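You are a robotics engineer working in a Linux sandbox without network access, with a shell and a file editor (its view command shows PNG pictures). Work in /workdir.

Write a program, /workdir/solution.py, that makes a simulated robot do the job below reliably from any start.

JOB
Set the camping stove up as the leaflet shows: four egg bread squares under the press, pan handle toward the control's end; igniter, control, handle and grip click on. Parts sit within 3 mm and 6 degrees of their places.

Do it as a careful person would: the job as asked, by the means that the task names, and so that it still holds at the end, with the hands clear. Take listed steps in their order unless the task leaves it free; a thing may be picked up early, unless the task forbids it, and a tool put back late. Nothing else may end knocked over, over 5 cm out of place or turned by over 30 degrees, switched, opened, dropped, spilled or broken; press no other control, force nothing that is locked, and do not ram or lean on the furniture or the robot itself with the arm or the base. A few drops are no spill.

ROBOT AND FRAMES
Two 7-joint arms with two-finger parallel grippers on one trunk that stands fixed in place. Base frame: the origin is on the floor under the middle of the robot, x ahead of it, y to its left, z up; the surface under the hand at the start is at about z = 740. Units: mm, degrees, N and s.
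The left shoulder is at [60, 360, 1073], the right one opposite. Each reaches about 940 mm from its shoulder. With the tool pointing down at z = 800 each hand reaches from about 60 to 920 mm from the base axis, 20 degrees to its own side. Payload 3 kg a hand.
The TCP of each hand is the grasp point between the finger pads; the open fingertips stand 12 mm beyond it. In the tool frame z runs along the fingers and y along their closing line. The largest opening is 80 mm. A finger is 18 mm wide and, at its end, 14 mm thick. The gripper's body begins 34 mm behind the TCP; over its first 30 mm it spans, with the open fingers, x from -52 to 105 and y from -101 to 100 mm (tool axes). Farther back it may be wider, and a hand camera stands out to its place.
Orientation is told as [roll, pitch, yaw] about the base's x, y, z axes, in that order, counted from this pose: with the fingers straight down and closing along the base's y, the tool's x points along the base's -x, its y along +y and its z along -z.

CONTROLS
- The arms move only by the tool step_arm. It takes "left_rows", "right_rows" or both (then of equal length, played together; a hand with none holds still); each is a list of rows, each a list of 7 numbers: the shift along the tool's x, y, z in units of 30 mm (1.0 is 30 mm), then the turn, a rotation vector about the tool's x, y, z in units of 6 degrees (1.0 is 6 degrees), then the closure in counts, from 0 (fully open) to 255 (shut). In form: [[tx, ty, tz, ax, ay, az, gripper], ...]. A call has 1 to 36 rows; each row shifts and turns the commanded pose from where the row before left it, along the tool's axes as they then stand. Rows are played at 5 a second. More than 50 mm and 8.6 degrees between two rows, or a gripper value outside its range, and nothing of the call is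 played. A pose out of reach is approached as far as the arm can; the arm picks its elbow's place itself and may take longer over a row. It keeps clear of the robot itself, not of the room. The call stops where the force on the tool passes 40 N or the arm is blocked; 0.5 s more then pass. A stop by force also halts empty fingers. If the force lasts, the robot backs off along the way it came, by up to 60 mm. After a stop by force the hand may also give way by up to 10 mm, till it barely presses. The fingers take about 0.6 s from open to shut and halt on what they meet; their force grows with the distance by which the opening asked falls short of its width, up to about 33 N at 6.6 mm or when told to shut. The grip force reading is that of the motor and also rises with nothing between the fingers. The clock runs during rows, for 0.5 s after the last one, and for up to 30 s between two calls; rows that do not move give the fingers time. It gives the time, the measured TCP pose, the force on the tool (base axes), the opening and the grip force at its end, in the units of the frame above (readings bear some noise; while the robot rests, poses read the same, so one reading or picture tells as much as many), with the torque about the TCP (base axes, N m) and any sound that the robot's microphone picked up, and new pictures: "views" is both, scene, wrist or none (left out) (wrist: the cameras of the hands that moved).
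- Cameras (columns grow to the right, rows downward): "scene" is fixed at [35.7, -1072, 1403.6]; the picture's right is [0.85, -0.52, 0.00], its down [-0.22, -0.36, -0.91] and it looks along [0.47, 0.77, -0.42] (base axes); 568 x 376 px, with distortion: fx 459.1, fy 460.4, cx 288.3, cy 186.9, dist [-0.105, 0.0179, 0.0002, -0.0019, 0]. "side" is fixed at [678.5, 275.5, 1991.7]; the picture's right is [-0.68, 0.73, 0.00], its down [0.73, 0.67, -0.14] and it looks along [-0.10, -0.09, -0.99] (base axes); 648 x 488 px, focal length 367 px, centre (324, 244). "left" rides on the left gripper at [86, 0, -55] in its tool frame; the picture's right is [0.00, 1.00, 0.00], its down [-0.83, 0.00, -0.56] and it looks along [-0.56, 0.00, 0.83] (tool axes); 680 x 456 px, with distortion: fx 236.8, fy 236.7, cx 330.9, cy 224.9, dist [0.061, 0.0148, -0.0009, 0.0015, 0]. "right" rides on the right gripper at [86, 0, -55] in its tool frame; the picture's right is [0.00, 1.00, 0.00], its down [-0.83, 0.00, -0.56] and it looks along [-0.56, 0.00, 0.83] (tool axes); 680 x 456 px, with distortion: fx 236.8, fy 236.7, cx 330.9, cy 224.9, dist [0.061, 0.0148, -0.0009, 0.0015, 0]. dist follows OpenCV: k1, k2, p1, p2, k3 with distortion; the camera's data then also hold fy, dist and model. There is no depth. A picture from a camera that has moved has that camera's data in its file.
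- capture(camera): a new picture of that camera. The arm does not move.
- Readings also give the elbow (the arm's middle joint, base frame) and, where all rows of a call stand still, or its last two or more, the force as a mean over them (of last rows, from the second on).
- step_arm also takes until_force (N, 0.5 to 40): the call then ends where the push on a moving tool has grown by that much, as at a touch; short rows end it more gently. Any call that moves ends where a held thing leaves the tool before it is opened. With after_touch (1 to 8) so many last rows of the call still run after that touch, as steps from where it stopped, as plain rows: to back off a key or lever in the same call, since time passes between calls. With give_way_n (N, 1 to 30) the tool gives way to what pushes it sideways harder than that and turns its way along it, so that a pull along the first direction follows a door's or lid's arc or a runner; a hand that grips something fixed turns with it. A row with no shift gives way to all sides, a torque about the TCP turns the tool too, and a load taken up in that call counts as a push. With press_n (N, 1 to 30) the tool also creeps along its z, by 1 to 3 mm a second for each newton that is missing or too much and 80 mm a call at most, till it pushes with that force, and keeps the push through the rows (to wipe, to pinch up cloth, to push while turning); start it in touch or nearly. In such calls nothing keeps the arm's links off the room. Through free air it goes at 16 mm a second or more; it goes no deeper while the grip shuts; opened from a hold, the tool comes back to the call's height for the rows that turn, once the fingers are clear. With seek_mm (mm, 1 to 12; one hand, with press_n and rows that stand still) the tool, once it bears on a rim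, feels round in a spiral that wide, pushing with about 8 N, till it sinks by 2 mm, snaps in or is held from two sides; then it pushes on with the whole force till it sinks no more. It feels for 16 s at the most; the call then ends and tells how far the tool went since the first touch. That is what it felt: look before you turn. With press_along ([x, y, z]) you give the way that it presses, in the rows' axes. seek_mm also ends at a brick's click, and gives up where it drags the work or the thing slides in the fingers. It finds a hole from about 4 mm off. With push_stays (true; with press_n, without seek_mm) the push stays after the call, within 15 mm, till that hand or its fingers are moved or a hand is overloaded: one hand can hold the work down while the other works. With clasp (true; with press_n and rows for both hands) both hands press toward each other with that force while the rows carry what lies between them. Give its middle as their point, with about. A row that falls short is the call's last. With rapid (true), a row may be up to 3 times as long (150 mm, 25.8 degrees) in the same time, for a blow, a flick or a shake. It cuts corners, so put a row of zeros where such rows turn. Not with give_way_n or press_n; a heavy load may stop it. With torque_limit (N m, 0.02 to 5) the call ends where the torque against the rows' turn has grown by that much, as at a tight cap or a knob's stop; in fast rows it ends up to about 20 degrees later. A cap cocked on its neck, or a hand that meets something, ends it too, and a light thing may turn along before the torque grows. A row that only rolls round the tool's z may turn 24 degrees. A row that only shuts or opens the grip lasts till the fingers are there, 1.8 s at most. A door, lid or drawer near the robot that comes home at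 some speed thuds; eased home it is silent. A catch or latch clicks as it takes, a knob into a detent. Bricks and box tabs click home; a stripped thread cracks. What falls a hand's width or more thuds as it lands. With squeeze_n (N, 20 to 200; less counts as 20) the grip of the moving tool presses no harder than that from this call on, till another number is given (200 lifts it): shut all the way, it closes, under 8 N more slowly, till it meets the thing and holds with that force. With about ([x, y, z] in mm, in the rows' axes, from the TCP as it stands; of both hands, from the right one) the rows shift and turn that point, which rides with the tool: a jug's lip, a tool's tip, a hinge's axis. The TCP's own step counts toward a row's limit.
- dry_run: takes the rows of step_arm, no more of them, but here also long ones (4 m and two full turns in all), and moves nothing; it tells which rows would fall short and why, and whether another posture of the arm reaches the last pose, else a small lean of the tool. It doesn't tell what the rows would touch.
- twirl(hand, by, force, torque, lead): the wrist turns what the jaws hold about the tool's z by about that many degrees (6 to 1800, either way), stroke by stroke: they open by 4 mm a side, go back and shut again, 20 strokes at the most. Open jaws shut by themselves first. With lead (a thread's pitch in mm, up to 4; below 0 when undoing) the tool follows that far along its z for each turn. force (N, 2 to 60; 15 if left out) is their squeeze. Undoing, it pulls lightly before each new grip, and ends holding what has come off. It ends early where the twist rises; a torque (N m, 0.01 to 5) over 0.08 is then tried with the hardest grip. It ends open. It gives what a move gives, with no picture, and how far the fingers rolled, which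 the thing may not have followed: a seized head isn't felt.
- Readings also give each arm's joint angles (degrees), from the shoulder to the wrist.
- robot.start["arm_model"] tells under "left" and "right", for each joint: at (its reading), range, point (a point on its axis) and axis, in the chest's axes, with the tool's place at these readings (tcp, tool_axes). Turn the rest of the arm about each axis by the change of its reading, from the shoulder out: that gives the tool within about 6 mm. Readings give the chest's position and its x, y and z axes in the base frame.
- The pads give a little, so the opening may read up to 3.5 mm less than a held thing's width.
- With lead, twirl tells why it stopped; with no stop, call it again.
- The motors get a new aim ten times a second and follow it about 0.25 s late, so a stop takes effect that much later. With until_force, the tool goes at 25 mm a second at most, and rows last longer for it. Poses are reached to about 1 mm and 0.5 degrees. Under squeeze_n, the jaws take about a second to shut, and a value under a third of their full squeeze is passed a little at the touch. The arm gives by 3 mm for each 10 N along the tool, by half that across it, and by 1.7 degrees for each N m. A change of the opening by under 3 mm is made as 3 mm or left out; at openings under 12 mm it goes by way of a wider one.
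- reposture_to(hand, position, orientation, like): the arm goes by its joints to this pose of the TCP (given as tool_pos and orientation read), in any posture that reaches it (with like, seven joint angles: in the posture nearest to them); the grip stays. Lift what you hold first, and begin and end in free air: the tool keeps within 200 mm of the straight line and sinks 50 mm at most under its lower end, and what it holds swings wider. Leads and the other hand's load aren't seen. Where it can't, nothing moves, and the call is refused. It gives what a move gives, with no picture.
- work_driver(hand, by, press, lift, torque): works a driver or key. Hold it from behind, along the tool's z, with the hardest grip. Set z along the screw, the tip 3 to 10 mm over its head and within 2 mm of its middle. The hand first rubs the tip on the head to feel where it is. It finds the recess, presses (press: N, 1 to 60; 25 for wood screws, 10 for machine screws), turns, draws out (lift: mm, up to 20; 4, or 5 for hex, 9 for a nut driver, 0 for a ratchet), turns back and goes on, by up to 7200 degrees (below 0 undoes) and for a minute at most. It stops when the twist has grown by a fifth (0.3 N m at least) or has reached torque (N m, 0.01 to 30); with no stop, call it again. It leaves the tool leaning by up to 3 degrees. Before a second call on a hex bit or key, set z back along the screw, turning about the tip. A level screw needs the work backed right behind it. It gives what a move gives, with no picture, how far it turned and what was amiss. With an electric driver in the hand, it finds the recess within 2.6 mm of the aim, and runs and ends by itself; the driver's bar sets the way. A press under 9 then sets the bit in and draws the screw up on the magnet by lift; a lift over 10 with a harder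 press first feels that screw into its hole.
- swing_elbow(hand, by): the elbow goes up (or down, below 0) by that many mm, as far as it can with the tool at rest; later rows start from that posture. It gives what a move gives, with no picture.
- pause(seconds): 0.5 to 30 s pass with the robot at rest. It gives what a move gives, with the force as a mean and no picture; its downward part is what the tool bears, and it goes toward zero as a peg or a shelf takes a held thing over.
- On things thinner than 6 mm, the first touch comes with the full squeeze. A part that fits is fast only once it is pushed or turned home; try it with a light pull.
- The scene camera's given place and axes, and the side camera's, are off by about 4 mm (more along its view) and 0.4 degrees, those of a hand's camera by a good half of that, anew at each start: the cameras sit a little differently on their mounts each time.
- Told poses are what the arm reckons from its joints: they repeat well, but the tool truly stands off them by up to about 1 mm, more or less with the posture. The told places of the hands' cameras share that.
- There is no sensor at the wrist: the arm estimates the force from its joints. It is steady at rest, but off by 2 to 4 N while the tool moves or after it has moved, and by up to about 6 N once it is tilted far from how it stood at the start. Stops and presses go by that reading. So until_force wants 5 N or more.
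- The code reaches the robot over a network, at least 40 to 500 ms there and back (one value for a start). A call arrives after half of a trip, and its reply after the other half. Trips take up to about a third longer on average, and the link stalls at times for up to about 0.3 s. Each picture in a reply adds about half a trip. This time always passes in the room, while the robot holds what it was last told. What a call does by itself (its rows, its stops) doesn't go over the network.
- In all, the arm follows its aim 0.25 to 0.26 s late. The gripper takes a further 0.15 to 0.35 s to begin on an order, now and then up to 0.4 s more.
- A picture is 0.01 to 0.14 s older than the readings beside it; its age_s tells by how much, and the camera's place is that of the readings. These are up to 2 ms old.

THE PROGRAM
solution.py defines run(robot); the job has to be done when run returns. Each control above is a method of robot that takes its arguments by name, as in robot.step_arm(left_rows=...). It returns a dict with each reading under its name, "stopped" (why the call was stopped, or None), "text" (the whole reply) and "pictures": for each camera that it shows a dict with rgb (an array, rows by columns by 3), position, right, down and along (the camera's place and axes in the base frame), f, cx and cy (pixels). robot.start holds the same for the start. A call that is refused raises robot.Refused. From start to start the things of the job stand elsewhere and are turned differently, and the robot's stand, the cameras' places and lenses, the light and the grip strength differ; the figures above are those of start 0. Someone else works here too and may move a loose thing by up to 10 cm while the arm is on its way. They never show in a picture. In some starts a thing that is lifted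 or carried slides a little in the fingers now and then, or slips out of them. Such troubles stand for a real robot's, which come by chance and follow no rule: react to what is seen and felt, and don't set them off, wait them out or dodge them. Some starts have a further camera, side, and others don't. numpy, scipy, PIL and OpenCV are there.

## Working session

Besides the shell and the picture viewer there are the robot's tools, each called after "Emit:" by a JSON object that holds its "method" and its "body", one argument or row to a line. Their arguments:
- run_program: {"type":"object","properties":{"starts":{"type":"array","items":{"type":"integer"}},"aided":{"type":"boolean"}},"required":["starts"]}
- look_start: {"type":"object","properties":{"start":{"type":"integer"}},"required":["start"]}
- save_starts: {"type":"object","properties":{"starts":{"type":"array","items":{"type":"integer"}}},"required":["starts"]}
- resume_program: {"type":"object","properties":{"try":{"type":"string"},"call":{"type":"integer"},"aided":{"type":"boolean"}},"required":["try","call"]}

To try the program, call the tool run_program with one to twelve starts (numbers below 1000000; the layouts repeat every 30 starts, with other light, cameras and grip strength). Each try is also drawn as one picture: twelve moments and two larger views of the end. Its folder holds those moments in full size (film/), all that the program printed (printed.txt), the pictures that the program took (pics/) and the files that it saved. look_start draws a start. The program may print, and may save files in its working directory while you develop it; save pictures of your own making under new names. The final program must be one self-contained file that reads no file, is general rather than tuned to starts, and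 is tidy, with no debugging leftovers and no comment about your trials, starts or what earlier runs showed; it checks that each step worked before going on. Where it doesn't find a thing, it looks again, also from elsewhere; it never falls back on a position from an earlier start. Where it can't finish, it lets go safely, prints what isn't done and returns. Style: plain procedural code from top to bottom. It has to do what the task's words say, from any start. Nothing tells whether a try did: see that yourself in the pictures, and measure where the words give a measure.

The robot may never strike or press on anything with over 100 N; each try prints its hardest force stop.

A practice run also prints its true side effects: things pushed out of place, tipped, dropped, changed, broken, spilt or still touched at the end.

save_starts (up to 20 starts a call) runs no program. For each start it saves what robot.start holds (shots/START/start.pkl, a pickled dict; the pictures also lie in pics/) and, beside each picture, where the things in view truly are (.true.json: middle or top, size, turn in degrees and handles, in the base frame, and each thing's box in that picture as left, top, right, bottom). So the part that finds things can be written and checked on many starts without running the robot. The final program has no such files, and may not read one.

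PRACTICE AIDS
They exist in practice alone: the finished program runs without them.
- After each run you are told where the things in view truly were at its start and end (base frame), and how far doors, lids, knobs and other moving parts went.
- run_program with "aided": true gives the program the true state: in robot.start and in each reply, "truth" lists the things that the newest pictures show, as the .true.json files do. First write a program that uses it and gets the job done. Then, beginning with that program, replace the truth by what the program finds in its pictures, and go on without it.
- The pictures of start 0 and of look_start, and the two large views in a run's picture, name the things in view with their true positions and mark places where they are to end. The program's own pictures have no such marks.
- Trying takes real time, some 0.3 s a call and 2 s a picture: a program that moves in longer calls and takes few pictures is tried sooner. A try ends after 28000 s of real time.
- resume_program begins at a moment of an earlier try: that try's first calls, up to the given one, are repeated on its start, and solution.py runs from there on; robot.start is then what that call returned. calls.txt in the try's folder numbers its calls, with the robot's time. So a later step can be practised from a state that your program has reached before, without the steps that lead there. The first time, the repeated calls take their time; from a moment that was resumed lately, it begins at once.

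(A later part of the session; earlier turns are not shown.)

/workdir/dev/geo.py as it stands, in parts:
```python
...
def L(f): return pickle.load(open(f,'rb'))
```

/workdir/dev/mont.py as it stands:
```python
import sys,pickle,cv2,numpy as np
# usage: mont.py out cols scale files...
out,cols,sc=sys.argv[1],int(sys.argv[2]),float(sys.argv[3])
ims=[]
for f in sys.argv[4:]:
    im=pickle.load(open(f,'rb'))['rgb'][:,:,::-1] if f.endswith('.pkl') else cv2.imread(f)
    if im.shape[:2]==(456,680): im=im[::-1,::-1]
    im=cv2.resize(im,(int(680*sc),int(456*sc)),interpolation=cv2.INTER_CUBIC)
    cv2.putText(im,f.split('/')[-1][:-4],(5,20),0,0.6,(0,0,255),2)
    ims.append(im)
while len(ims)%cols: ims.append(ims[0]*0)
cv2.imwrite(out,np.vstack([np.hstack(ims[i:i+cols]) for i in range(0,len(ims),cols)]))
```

View /workdir/tmp/a.png

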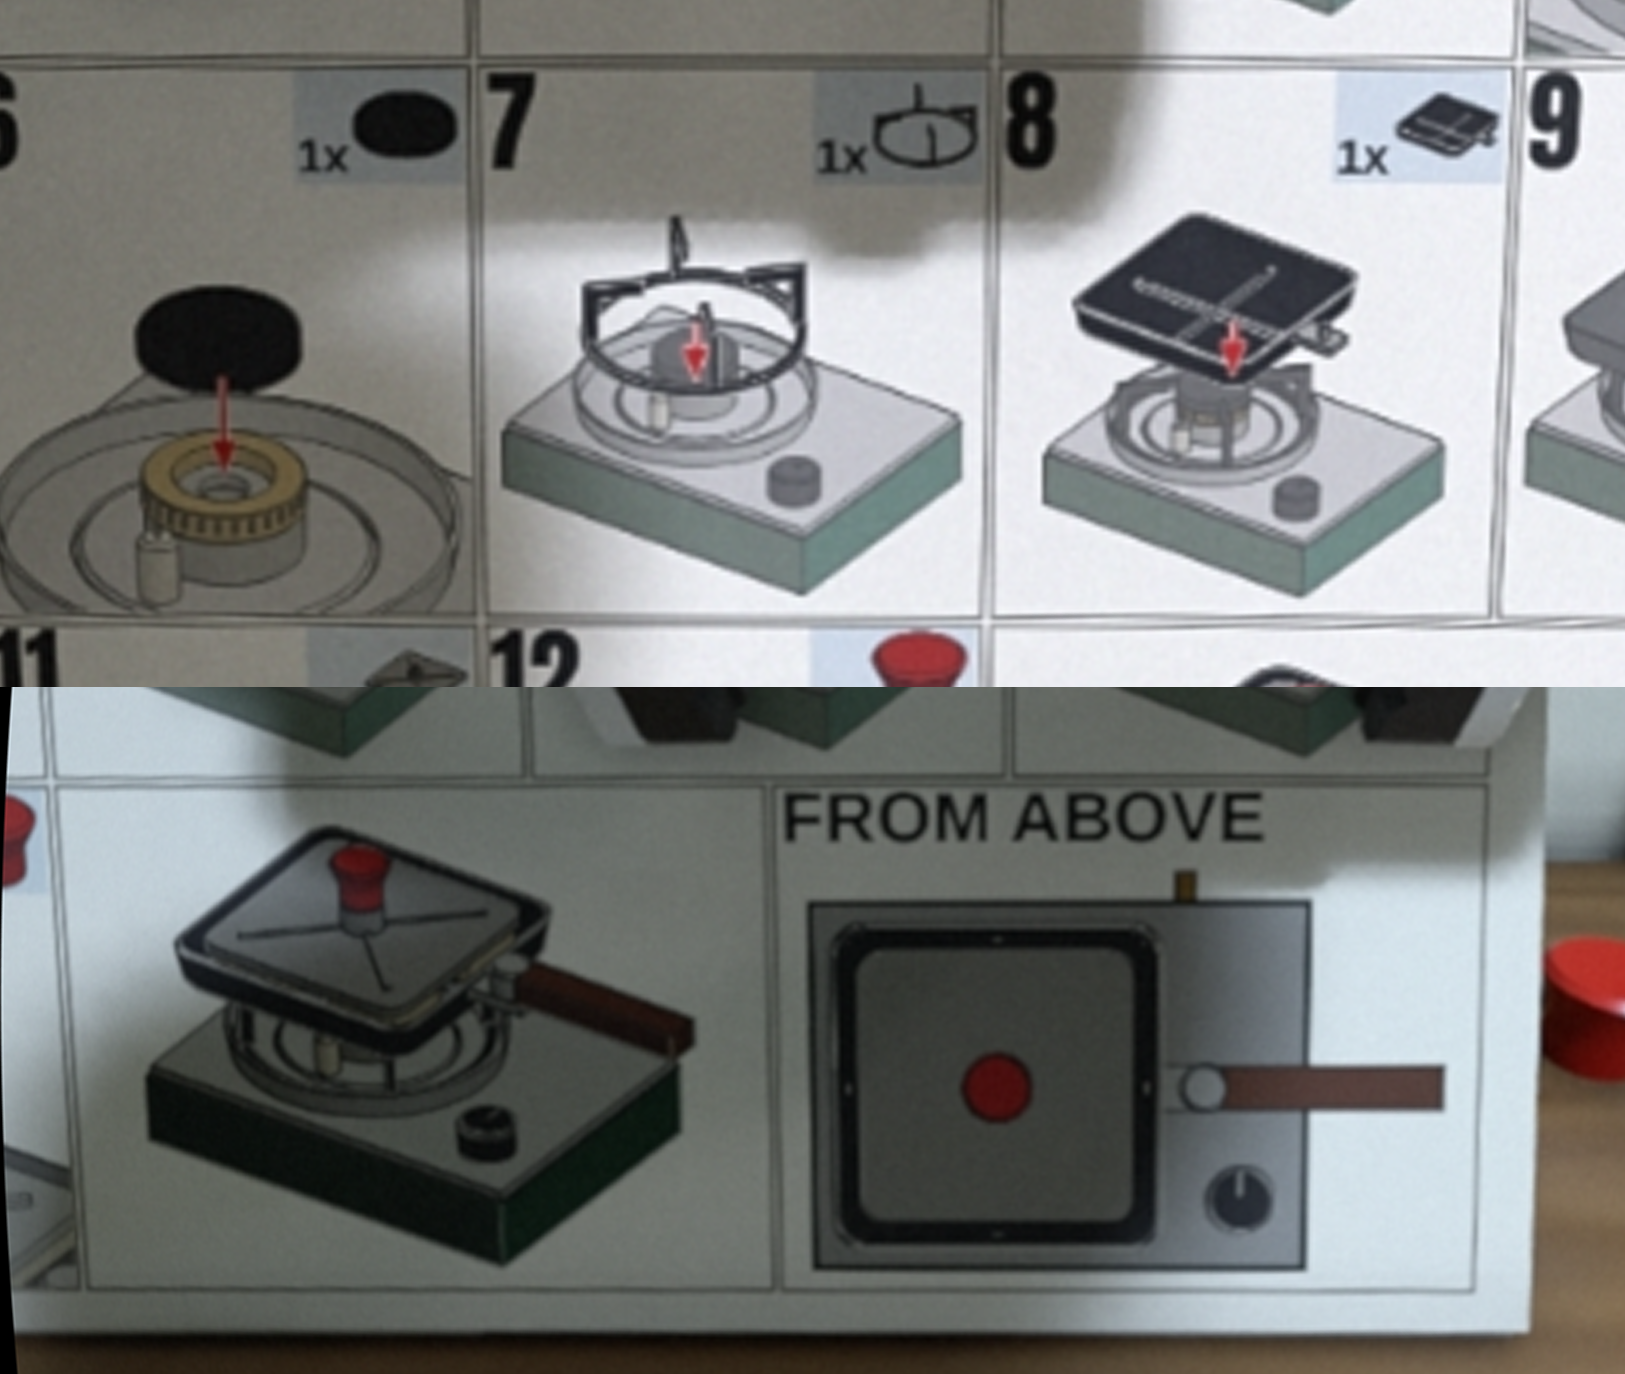

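View /workdir/tmp/b.png

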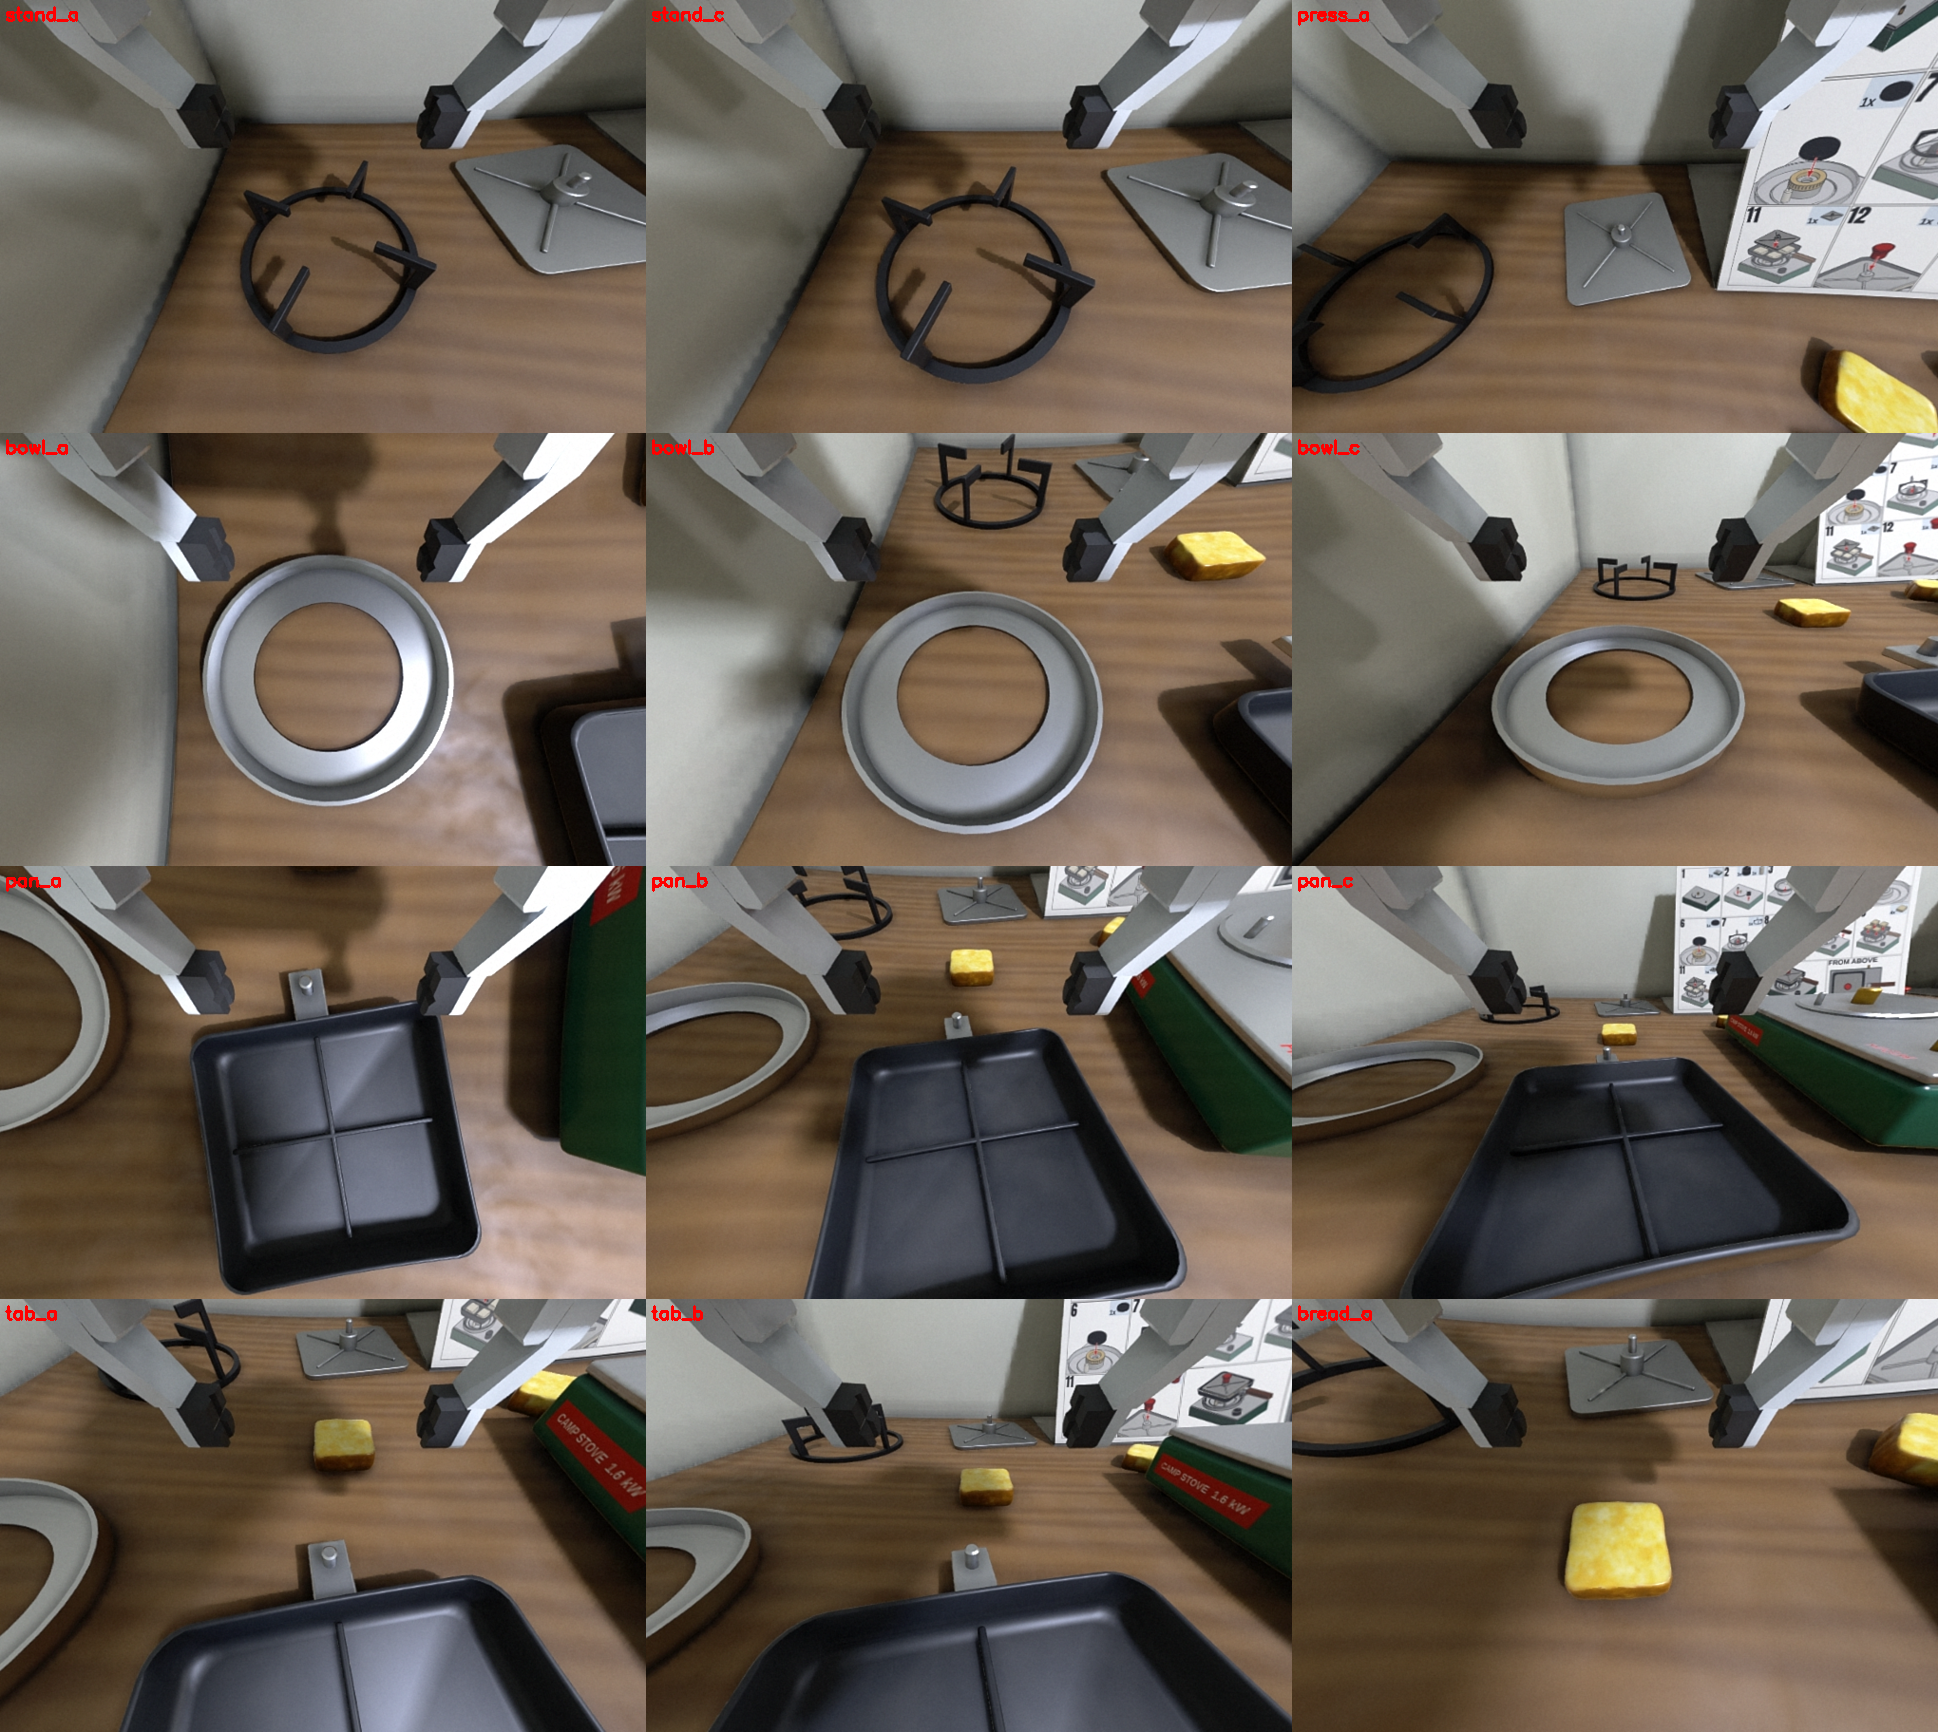

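```bash
cd /workdir
python3 dev/mont.py tmp/b.png 3 0.95 runs/003_start0/{stove_a,stove_c,stove_d,stove_e,stove_f,control_b,cover_b,base_a,base_b,ring_b,handle_b,igniter_b}.pkl
```

```text
(no output)
```

View /workdir/tmp/b.png

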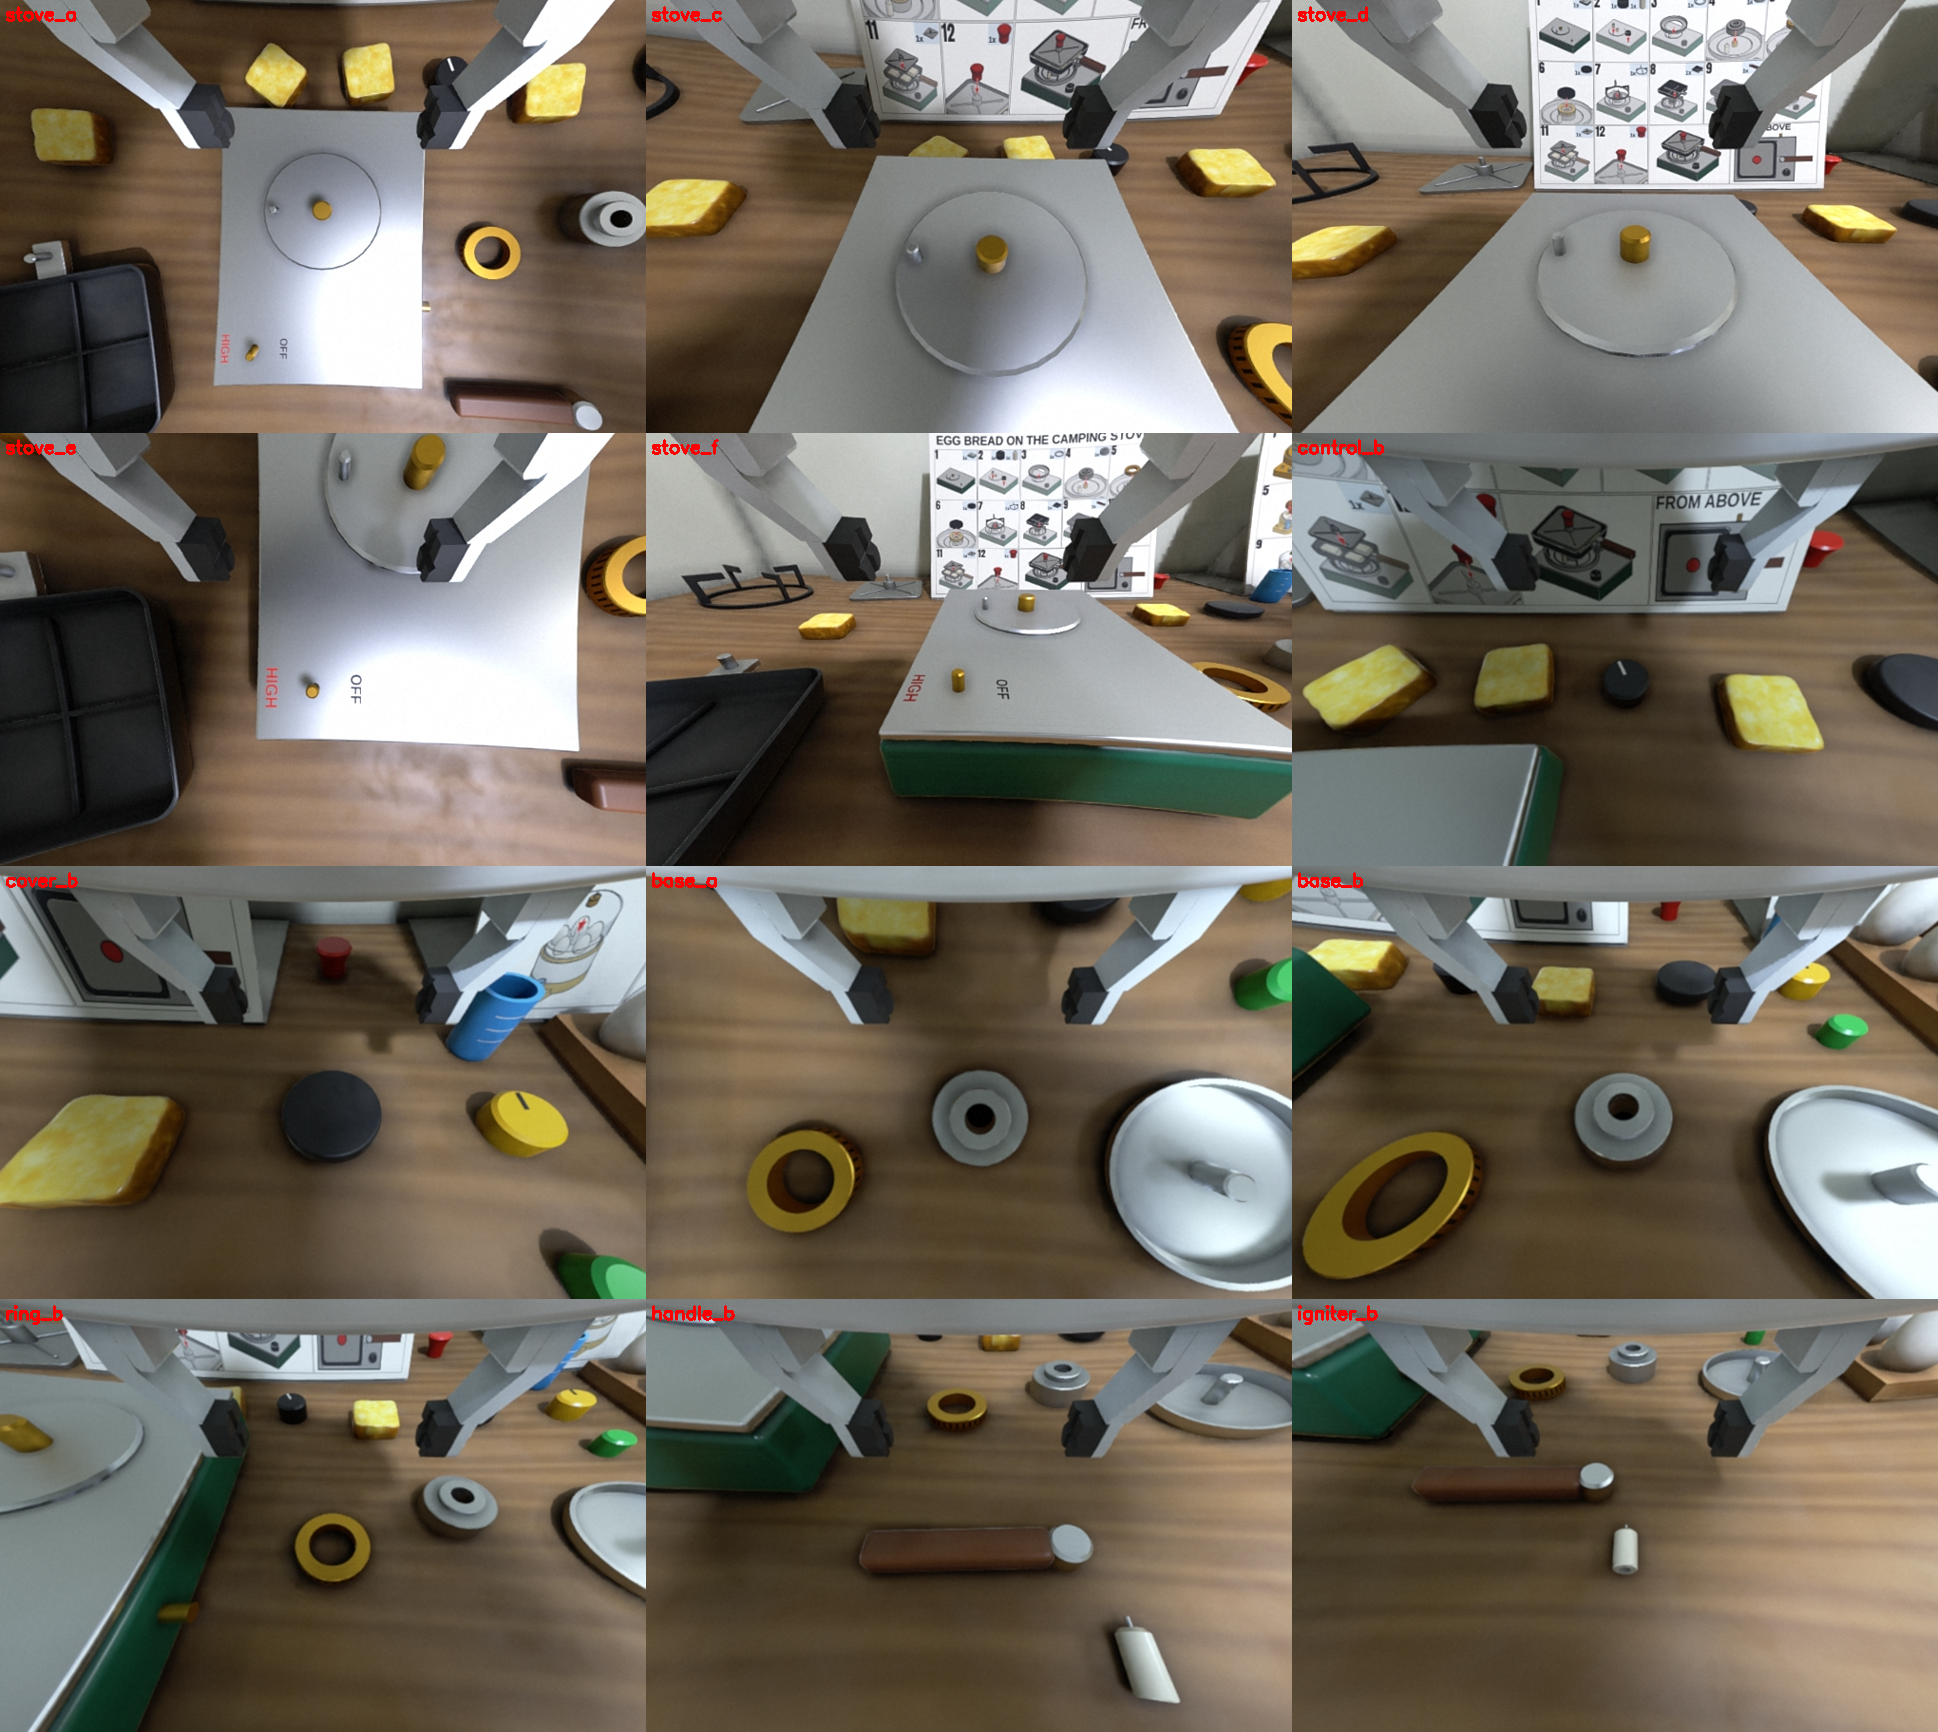

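View /workdir/runs/003_start0/film.png

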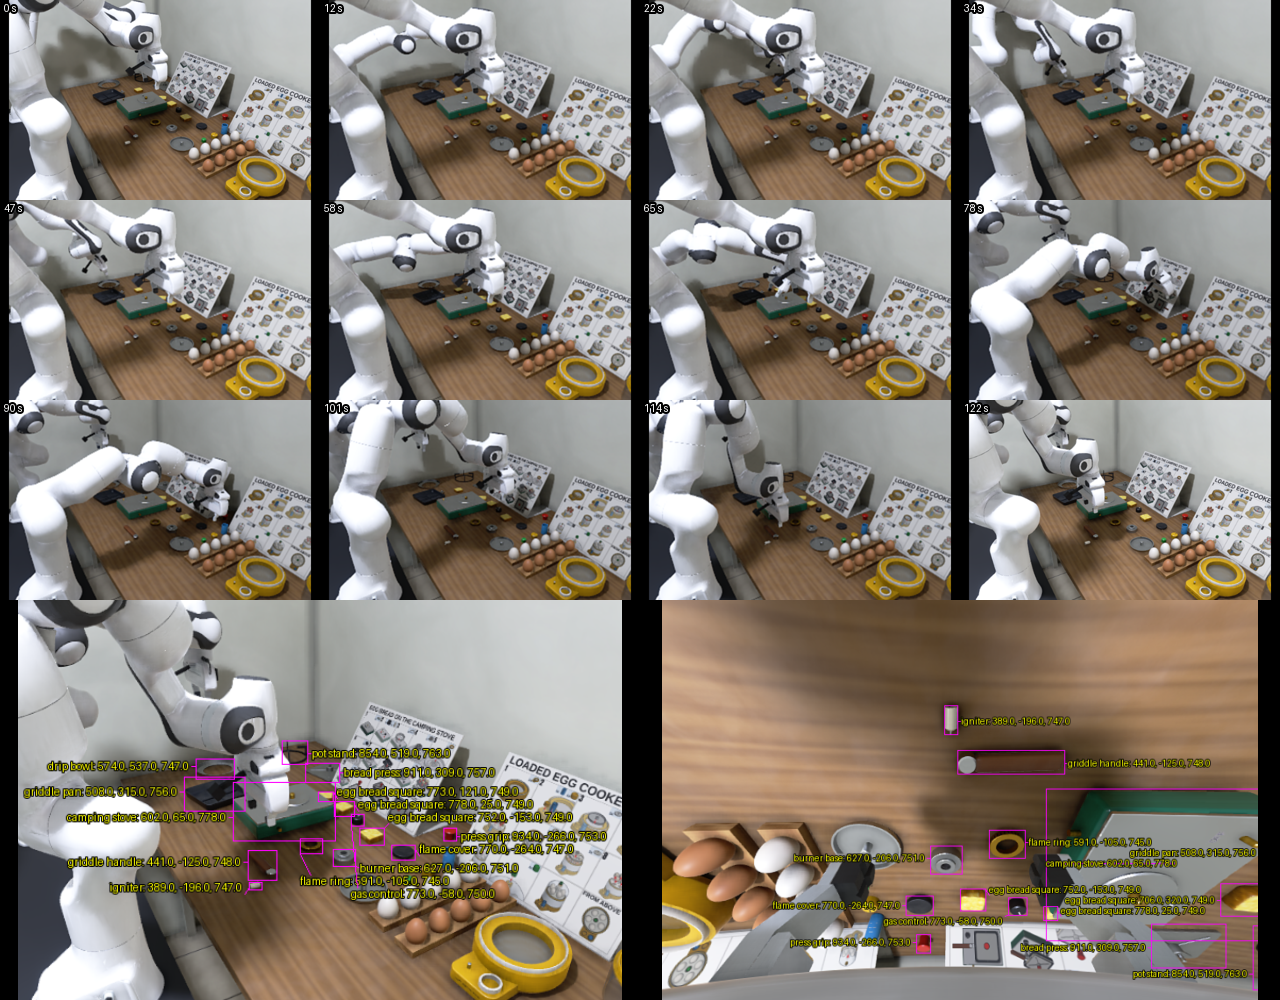

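```bash
cd /workdir; python3 -c "
import sys; sys.path.insert(0,'dev')
from geo import *
import json,glob
from scipy.spatial.transform import Rotation as Rot
R0=np.diag([-1.,1,-1])
rows={}
for s in range(20):
    d=L(f'shots/{s}/start.pkl')
    if s<4:
      for h in('left','right'):
        R=Rot.from_euler('xyz',d[h+'_orientation'],degrees=True).as_matrix()@R0
        p=d['pictures'][h]
        print(s,h,np.round(R.T@(p['position']-np.array(d[h+'_tool_pos'])),1),np.round(R.T@p['along'],4),np.round(R.T@p['right'],4))
    T={}
    for f in glob.glob(f'shots/{s}/pics/*.true.json'):
        for t in json.load(open(f))['things']: T[(t['name'],tuple(t['centre']))]=t
    for t in T.values(): rows.setdefault(t['name'],[]).append(t['centre']+[t['yaw'],t['tilt']]+t['size'])
for n,v in rows.items():
    v=np.array(v); print(n,len(v),v.min(0),v.max(0))
print([int(x[3]) for x in rows['camping stove']]); print([int(x[3]) for x in rows['griddle pan']])
"
```

```text
0 left [ 84.7   0.3 -55. ] [-5.626e-01 -7.000e-04  8.268e-01] [2.e-04 1.e+00 1.e-03]
0 right [ 85.5  -0.1 -55.6] [-5.635e-01 -8.000e-04  8.261e-01] [7.0e-04 1.0e+00 1.5e-03]
1 left [ 86.4  -0.1 -54.9] [-5.627e-01 -2.000e-04  8.266e-01] [-1.1e-03  1.0e+00 -5.0e-04]
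1 right [ 86.    0.2 -55.2] [-5.627e-01 -8.000e-04  8.266e-01] [-1.8e-03  1.0e+00 -4.0e-04]
2 left [ 86.2   0.4 -55.2] [-0.5636  0.0014  0.826 ] [-0.      1.     -0.0017]
2 right [ 85.4   0.1 -55.8] [-0.563   0.0011  0.8264] [ 0.      1.     -0.0014]
3 left [ 86.3  -0.1 -55.2] [-5.623e-01  5.000e-04  8.269e-01] [ 1.e-04  1.e+00 -5.e-04]
3 right [ 86.3   0.3 -55.4] [-0.562   0.      0.8271] [4.e-04 1.e+00 2.e-04]
camping stove 20 [525. -41. 778. -97.   0. 240. 194.  76.] [652. 117. 778. 179.   0. 240. 194.  76.]
drip bowl 20 [ 463.  400.  747. -160.    0.  160.  160.   15.] [659. 592. 747. 179.   0. 160. 160.  15.]
burner base 20 [ 386. -356.  751. -162.    0.   54.   54.   23.] [707.  94. 751. 102.   0.  54.  54.  23.]
flame ring 20 [ 379. -296.  745. -130.    0.   56.   56.   11.] [865.  38. 745. 176.   0.  56.  56.  11.]
flame cover 20 [ 477. -402.  747. -125.    0.   56.   56.   14.] [ 935. -136.  747.  178.    0.   56.   56.   14.]
pot stand 20 [ 780.  412.  763. -166.    0.  147.  147.   47.] [915. 576. 763. 148.   0. 147. 147.  47.]
griddle pan 20 [ 508.  177.  756. -177.    0.  193.  160.   33.] [649. 362. 756. 180.   0. 193. 160.  33.]
egg bread square 80 [ 429. -386.  749. -178.    0.   49.   49.   18.] [844. 320. 749. 179.   0.  49.  49.  18.]
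bread press 20 [ 764.  204.  757. -179.    0.  132.  132.   34.] [919. 406. 757. 176.   0. 132. 132.  34.]
igniter 20 [ 389. -325.  747. -151.   90.   14.   14.   24.] [878.  68. 747. 159.  90.  14.  14.  24.]
gas control 20 [ 401. -309.  750. -168.    0.   34.   34.   20.] [933.  -3. 750. 159.   0.  34.  34.  20.]
griddle handle 20 [ 357. -284.  748. -177.    0.  127.   24.   17.] [881. 117. 748. 168.   0. 127.  24.  17.]
press grip 20 [ 392. -406.  753. -159.    0.   34.   34.   26.] [ 934. -113.  753.  164.    0.   34.   34.   26.]
[179, -90, -97, -90, -97, 166, -88, -94, -87, -90, -89, -95, -90, -92, -90, -90, -88, -91, -5, -87]
[10, 4, -177, 168, 0, -15, -4, -3, -6, 92, 0, -9, 1, -90, 180, -90, -11, 177, -2, -2]
```

```bash
cd /workdir; cat > dev/kin.py <<'E'
import numpy as np, cv2, pickle
from scipy.spatial.transform import Rotation
DOWN=np.diag([-1.,1.,-1.])
SIDE={'left':1,'right':-1}
CAM=np.array([86.,0,-55])
W={}
def turn(v): return Rotation.from_rotvec(np.radians(np.asarray(v,float))).as_matrix()
def spin(a): return turn([0,0,a])
def wrap(a,period=360.): return (a+period/2)%period-period/2
def attitude(yaw=0,pitch=0,roll=0):
    return spin(yaw)@turn([roll,pitch,0])@DOWN
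def split(R):
    z=R[:,2]; ax=np.cross([0,0,-1.],z); s=np.linalg.norm(ax)
    lean=ax/s*np.degrees(np.arctan2(s,-z[2])) if s>1e-9 else np.zeros(3)
    F=turn(-lean)@R@DOWN
    return lean,np.degrees(np.arctan2(F[1,0],F[0,0]))
def forward(hand,q):
    m=W['model'][hand]; n=len(q)
    R=np.tile(np.eye(3),(n,1,1)); t=np.zeros((n,3)); pts=[];axs=[]
    for j in range(7):
        a=np.array(m['axis'][j]); a/=np.linalg.norm(a); c=np.array(m['point'][j])+W['chest']
        pts.append(R@c+t); axs.append(R@a)
        J=turn((q[:,j]-m['at'][j])[:,None]*a)
        t=t+np.einsum('nij,nj->ni',R,c-J@c); R=R@J
    return R@(np.array(m['tcp'])+W['chest'])+t,R@np.array(m['tool_axes']).T,np.stack(pts,1),np.stack(axs,1)
def joints_for(hand,P,R):
    P=np.asarray(P,float).reshape(-1,3); R=np.asarray(R).reshape(-1,3,3); s=SIDE[hand]
    w=P-200*R[:,:,2]-(np.array(W['model'][hand]['point'][0])+W['chest'])
    az=np.degrees(np.arctan2(w[:,1],w[:,0])); yaw=np.degrees(np.arctan2(-R[:,0,1]-R[:,1,0],R[:,1,1]-R[:,0,0]))
    q=np.tile([0,30,0,100,0,55,0.],(len(P),1)); q[:,0]=-s*az; q[:,6]=wrap(s*(yaw-az)+45)-45
    free=[0,1,3,4,5,6]
    for _ in range(25):
        p,A,pts,axs=forward(hand,q)
        e=np.c_[(P-p)/300,Rotation.from_matrix(R@A.transpose(0,2,1)).as_rotvec()]
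        J=np.concatenate([np.cross(axs,p[:,None]-pts)/300,axs],2)[:,free]
        d=np.degrees(np.linalg.solve(J@J.transpose(0,2,1)+1e-3*np.eye(6),J@e[:,:,None])[:,:,0])
        q[:,free]+=d*np.minimum(1,20/(np.abs(d).max(1,keepdims=True)+1e-9))
        q[:,3]=np.clip(q[:,3],28,174)
    q[:,6]=wrap(q[:,6]+45)-45
    return q,300*np.linalg.norm(e,axis=1)
def begin(robot):
    W['robot']=robot; W['last']=robot.start; W['model']=robot.start.get('arm_model') or pickle.load(open('/workdir/shots/0/start.pkl','rb'))['arm_model']; W['chest']=np.array(robot.start['chest position'])
    W['grip']={h:int(round(255*(1-robot.start[h+'_finger_gap']/80))) if robot.start[h+'_grasp_force']<5 else 255 for h in SIDE}
def tool(hand):
    r=W['last']; return np.array(r[hand+'_tool_pos'],float),Rotation.from_euler('xyz',r[hand+'_orientation'],degrees=True).as_matrix()@DOWN
def winding(hand,R,q):
    yaw=split(R)[1]; near=SIDE[hand]*(q[6]-q[0]-q[2])
    return near+wrap(yaw-near)
def path(hand,stops,pace=40):
    p,R=tool(hand); lean=split(R)[0]; yaw=winding(hand,R,W['last'][hand+'_joint angles']); out=[]
    for p1,R1 in stops:
        p1=np.asarray(p1,float); lean1=split(R1)[0]; yaw1=yaw+wrap(split(R1)[1]-yaw)
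        if abs(yaw1-yaw)>20: yaw1=winding(hand,R1,joints_for(hand,p1,R1)[0][0])
        n=int(np.ceil(max(1e-6,np.linalg.norm(p1-p)/pace,np.hypot(yaw1-yaw,np.linalg.norm(lean1-lean))/7.5)))
        for f in np.arange(1,n+1)/n: out.append((p+f*(p1-p),turn(lean+f*(lean1-lean))@spin(yaw+f*(yaw1-yaw))@DOWN))
        p,lean,yaw=p1,lean1,yaw1
    return out
def rows_of(hand,poses):
    p,R=tool(hand); rows=[]
    for p1,R1 in poses:
        rows.append([*(R.T@(p1-p)/30).tolist(),*(np.degrees(Rotation.from_matrix(R.T@R1).as_rotvec())/6).tolist(),W['grip'][hand]]); p,R=p1,R1
    return rows
def play(hand,rows,**kw):
    for i in range(0,len(rows),36):
        r=W['last']=W['robot'].step_arm(**{hand+'_rows':rows[i:i+36]},**kw)
        if r['stopped']: break
    return r
def go(hand,*stops,pace=40,**kw):
    r=play(hand,rows_of(hand,path(hand,stops,pace)),**kw)
    if r['stopped']: print('STOP',hand,r['stopped'])
    return r
def err(hand,p,R):
    a,A=tool(hand); return np.round(a-p,1),np.round(np.degrees(Rotation.from_matrix(A@R.T).as_rotvec()),2)
def fingers(hand,g,**kw):
    W['grip'][hand]=int(g); return play(hand,[[0,0,0,0,0,0,int(g)]],**kw)
def snap(h,name):
    r=W['robot'].capture(camera=h); pic=dict(r['pictures'][h])
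    if h in SIDE: pic['tool']=tool(h); pic['gap']=W['last'][h+'_finger_gap']; pic['hand']=h
    pic['other']={k:tool(k) for k in SIDE}
    pic['truth']=r.get('truth'); pickle.dump(pic,open(name+'.pkl','wb')); return pic
def st(h):
    r=W['last']; return f"t={r['t']} p={r[h+'_tool_pos']} o={r[h+'_orientation']} F={r[h+'_force']} T={r[h+'_wrist_torque']} gap={r[h+'_finger_gap']} gf={r[h+'_grasp_force']} stop={r['stopped']} "+' '.join(f'{k}={v}' for k,v in r.items() if not k.startswith(('left_','right_','chest','left joints','right joints')) and k not in('t','text','truth','pictures','stopped','arm_model'))
E
cat dev/kin.py > solution.py; cat >> solution.py <<'E'
def run(robot):
    import sys; out=open('log.txt','w'); sys.stdout=out
    begin(robot)
    T={t['name']:t for t in robot.start['truth']}
    go('left',([450,400,1000],attitude()))
    h='right'
    for p,R in [([500,-250,900],attitude()),([650,-100,880],attitude(90)),([640,-110,870],attitude(170,10)),([640,-110,850],attitude(170,10)),([450,-250,900],attitude(-60))]:
        for k in range(3):
            go(h,(p,R)); print(k,err(h,p,R),W['last'][h+'_joint angles'] if k==0 else '',np.round(joints_for(h,p,R)[0][0]) if k==0 else '',W['last'][h+'_force'])
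        play(h,[[0,0,0,0,0,0,0]]*2); print('still',err(h,p,R),W['last'][h+'_force'])
    for d in (0.3,0.3,0.3,-0.3,-0.3,-0.3,1,-1):
        play(h,[[d/30,0,0,0,0,0,0]]); print(d,err(h,p,R))
    go(h,([450,-250,900],attitude()))
    for g in (60,100,104,128,200,255,128,0):
        fingers(h,g); print(g,st(h))
        if g in(128,255): snap(h,f'fing{g}')
    # the other hand looks at this one
    P=np.array([450,-40,950.])
    RL=attitude(-90,-50); cam=P+[0,170,10]
    go('left',(cam-RL@CAM+[0,60,0],RL),(cam-RL@CAM,RL)); print(st('left'),W['last']['left_joint angles'])
    go(h,(P+[0,-60,0],attitude(0)));  snap('left','hand0')
    go(h,(P+[0,-20,0],attitude(-90)),(P+[0,10,0],attitude(-90))); print(st(h)); snap('left','hand1')
    go(h,(P+[0,-60,0],attitude(0)),(P+[0,-60,-60],attitude(0)));  snap('left','hand2'); snap('scene','hand3')
    out.close()
E
```

```text
(no output)
```

Emit:
{"method": "run_program", "body": {
  "starts": [0],
  "aided": true
}}

```text
start 0: the program ran to its end; ended at 61 s after 49 calls; force stops 1, the hardest at 55 N; side effects: none; picture: runs/004_start0/film.png
truly, at the start (base frame, mm): camping stove middle [602.0, 65.0, 778.0], turned 179.0 degrees; drip bowl middle [574.0, 537.0, 747.0], turned -92.0 degrees; burner base middle [627.0, -206.0, 751.0], turned 85.0 degrees; flame ring middle [591.0, -105.0, 745.0], turned -22.0 degrees; flame cover middle [770.0, -264.0, 747.0], turned 65.0 degrees; pot stand middle [854.0, 519.0, 763.0], turned -160.0 degrees; griddle pan middle [508.0, 315.0, 756.0], turned 10.0 degrees; egg bread square middle [706.0, 320.0, 749.0], turned -178.0 degrees; egg bread square middle [773.0, 121.0, 749.0], turned -127.0 degrees; egg bread square middle [778.0, 25.0, 749.0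], turned -80.0 degrees; egg bread square middle [752.0, -153.0, 749.0], turned -91.0 degrees; bread press middle [911.0, 309.0, 757.0], turned -170.0 degrees; igniter middle [389.0, -196.0, 747.0], turned -2.0 degrees; gas control middle [773.0, -58.0, 750.0], turned -67.0 degrees; griddle handle middle [441.0, -125.0, 748.0], turned 91.0 degrees; press grip middle [934.0, -266.0, 753.0], turned -136.0 degrees
truly, at the end (base frame, mm): camping stove middle [602.0, 65.0, 778.0], turned 179.0 degrees; drip bowl middle [574.0, 537.0, 747.0], turned -92.0 degrees; burner base middle [627.0, -206.0, 751.0], turned 85.0 degrees; flame ring middle [591.0, -105.0, 745.0], turned -22.0 degrees; flame cover middle [770.0, -264.0, 747.0], turned 65.0 degrees; pot stand middle [854.0, 519.0, 763.0], turned -160.0 degrees; griddle pan middle [508.0, 315.0, 756.0], turned 10.0 degrees; egg bread square middle [706.0, 320.0, 749.0], turned -178.0 degrees; egg bread square middle [773.0, 121.0, 749.0], turned -127.0 degrees; egg bread square middle [778.0, 25.0, 749.0], turned -80.0 degrees; egg bread square middle [752.0, -153.0, 749.0], turned -91.0 degrees; bread press middle [911.0, 309.0, 757.0], turned -170.0 degrees; igniter middle [389.0, -196.0, 747.0], turned -2.0 degrees; gas control middle [773.0, -58.0, 750.0], turned -67.0 degrees; griddle handle middle [441.0, -125.0, 748.0], turned 91.0 degrees; press grip middle [934.0, -266.0, 753.0], turned -136.0 degrees
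```

```bash
cd /workdir; d=$(ls -d runs/* | tail -1); cat $d/log.txt; python3 dev/mont.py tmp/b.png 2 1.4 $d/{hand0,hand1,hand2,fing128}.pkl
```

```text
0 (array([ 0.1, -0.6,  0.7]), array([-0. ,  0.1,  0.1])) [10.1, 1.3, 3.8, 146.1, -0.1, 32.6, 14.0] [ 14.   1.   0. 146.   0.  32.  14.] [-0.1, 0.2, 0.9]
1 (array([-0.2,  1. , -0.2]), array([0. , 0.1, 0. ]))   [-0.2, 0.6, 1.3]
2 (array([ 0.1, -0.4, -0.4]), array([0. , 0.1, 0. ]))   [-0.5, 1.1, 1.4]
still (array([ 0.1, -0.4, -0.4]), array([0. , 0.1, 0. ])) [-0.1, 1.0, 1.5]
0 (array([ 0.4, -0.2,  0.9]), array([-0.2, -0.1, -0.2])) [9.0, 31.2, 16.0, 105.3, -11.9, 45.1, -58.5] [ 24.  30.   0. 106.   0.  44. -66.] [-0.7, 0.8, 0.6]
1 (array([ 0.3, -0.4,  0.7]), array([ 0.3, -0.4,  0.1]))   [0.3, 0.4, -0.2]
2 (array([-0.6,  0.3, -0.1]), array([-0.1, -0.1,  0.2]))   [-0.4, 0.4, 0.3]
still (array([-0.6,  0.2, -0.2]), array([-0.1, -0.1,  0.2])) [-0.6, 0.4, 0.4]
0 (array([ 0.7, -0.1, -0.2]), array([-0.06,  0.21, -0.12])) [-1.0, 30.1, 25.5, 113.9, -32.5, 34.1, -123.0] [  24.   27.    0.  116.  -11.   30. -137.] [0.3, 0.6, 0.3]
1 (array([-0.8,  0.9, -0.1]), array([-0.06,  0.21, -0.12]))   [0.4, 0.2, 1.1]
2 (array([ 0.3, -0.5, -0.3]), array([ 0.04, -0.31, -0.18]))   [-0.2, 0.4, 0.2]
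still (array([ 0.4, -0.5, -0.3]), array([ 0.06, -0.21, -0.18])) [0.1, 0.7, 0.1]
0 (array([-0.2, -0.2,  0.6]), array([-0.03, -0.2 ,  0.4 ])) [-0.1, 32.1, 24.1, 114.0, -34.7, 31.8, -121.7] [  24.   29.    0.  115.  -12.   28. -136.] [0.0, 1.2, 1.2]
1 (array([ 0.1,  0.7, -0.3]), array([-0.02, -0.1 , -0.1 ]))   [-0.2, 0.1, 1.0]
2 (array([ 0.1, -0.6, -0.3]), array([ 0.25,  0.26, -0.17]))   [1.1, 0.6, 0.1]
still (array([ 0.1, -0.5, -0.2]), array([ 0.25,  0.26, -0.17])) [1.1, 0.6, 0.1]
0 (array([-0.4, -0.5,  1. ]), array([-0.17, -0.1 ,  0.2 ])) [10.8, -6.0, 5.1, 155.2, 0.7, 30.6, 75.0] [ 16.  -6.   0. 155.  -0.  31.  76.] [-0.1, 1.1, -0.4]
1 (array([ 0.3,  0.6, -0.1]), array([-0.17, -0.1 , -0.1 ]))   [-0.3, 0.2, 0.3]
2 (array([-0.3, -0.5, -0.1]), array([ 0.11,  0.41, -0.1 ]))   [0.2, 0.4, -0.4]
still (array([-0.3, -0.5, -0.1]), array([ 0.07,  0.27, -0.1 ])) [0.2, 0.6, -0.3]
0.3 (array([-0.3, -0.5, -0.1]), array([ 0.07,  0.27, -0.1 ]))
0.3 (array([-0.3, -0.5, -0.1]), array([ 0.07,  0.27, -0.1 ]))
0.3 (array([-0.3, -0.5, -0.1]), array([ 0.07,  0.27, -0.1 ]))
-0.3 (array([-0.3, -0.5, -0.1]), array([ 0.07,  0.27, -0.1 ]))
-0.3 (array([-0.3, -0.5, -0.1]), array([ 0.07,  0.27, -0.1 ]))
-0.3 (array([-0.2, -0.5, -0.1]), array([ 0.07,  0.27, -0.1 ]))
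1 (array([-0.3, -0.5, -0.1]), array([ 0.07,  0.27, -0.1 ]))
-1 (array([-0.3, -0.5, -0.1]), array([ 0.07,  0.27, -0.1 ]))
60 t=40.1 p=[450.6, -250.1, 899.6] o=[0.1, 0.0, 0.4] F=[-1.4, 0.6, -0.2] T=[0.0, -0.14, 0.01] gap=61.0 gf=0.0 stop=None 
100 t=41.2 p=[450.6, -250.1, 899.7] o=[0.1, 0.0, 0.4] F=[-1.6, 0.6, -0.3] T=[0.0, -0.18, 0.02] gap=49.0 gf=0.1 stop=None 
104 t=42.0 p=[450.6, -250.1, 899.7] o=[0.1, 0.0, 0.4] F=[-1.6, 0.5, -0.1] T=[0.0, -0.16, 0.03] gap=49.0 gf=0.0 stop=None 
128 t=43.2 p=[450.6, -250.1, 899.7] o=[0.1, 0.0, 0.4] F=[-1.6, 0.5, -0.1] T=[0.01, -0.17, 0.02] gap=40.0 gf=0.0 stop=None 
200 t=44.5 p=[450.6, -250.1, 899.7] o=[0.1, 0.0, 0.4] F=[-1.5, 0.8, -0.1] T=[-0.02, -0.15, 0.02] gap=16.9 gf=0.1 stop=None 
255 t=45.7 p=[450.6, -250.1, 899.7] o=[0.1, 0.0, 0.4] F=[-1.4, 0.7, -0.1] T=[-0.01, -0.15, 0.02] gap=0.0 gf=25.5 stop=None 
128 t=47.0 p=[450.6, -250.1, 899.7] o=[0.1, 0.0, 0.4] F=[-1.6, 0.4, -0.1] T=[0.02, -0.16, 0.02] gap=40.0 gf=0.1 stop=None 
0 t=48.5 p=[450.6, -250.1, 899.7] o=[0.1, 0.0, 0.4] F=[-1.4, 0.6, -0.2] T=[-0.01, -0.15, 0.02] gap=79.9 gf=0.0 stop=None 
t=52.4 p=[449.8, 32.6, 990.3] o=[-0.5, -49.8, -89.6] F=[-2.0, 0.6, 1.0] T=[-0.04, -0.21, -0.15] gap=79.9 gf=0.1 stop=None  [47.9, -4.5, -15.4, 143.2, 78.7, 40.1, -121.4]
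t=59.0 p=[451.9, -40.2, 946.4] o=[-0.3, 1.5, -90.4] F=[1.8, -27.0, -6.0] T=[1.27, 0.18, 0.24] gap=79.9 gf=0.0 stop=None 
STOP right stopped in row 7 (left hand): the force on the tool passed its limit at 55 N (the readings are from after the stop) (hand on the other arm); the commanded pose is now the measured one
```

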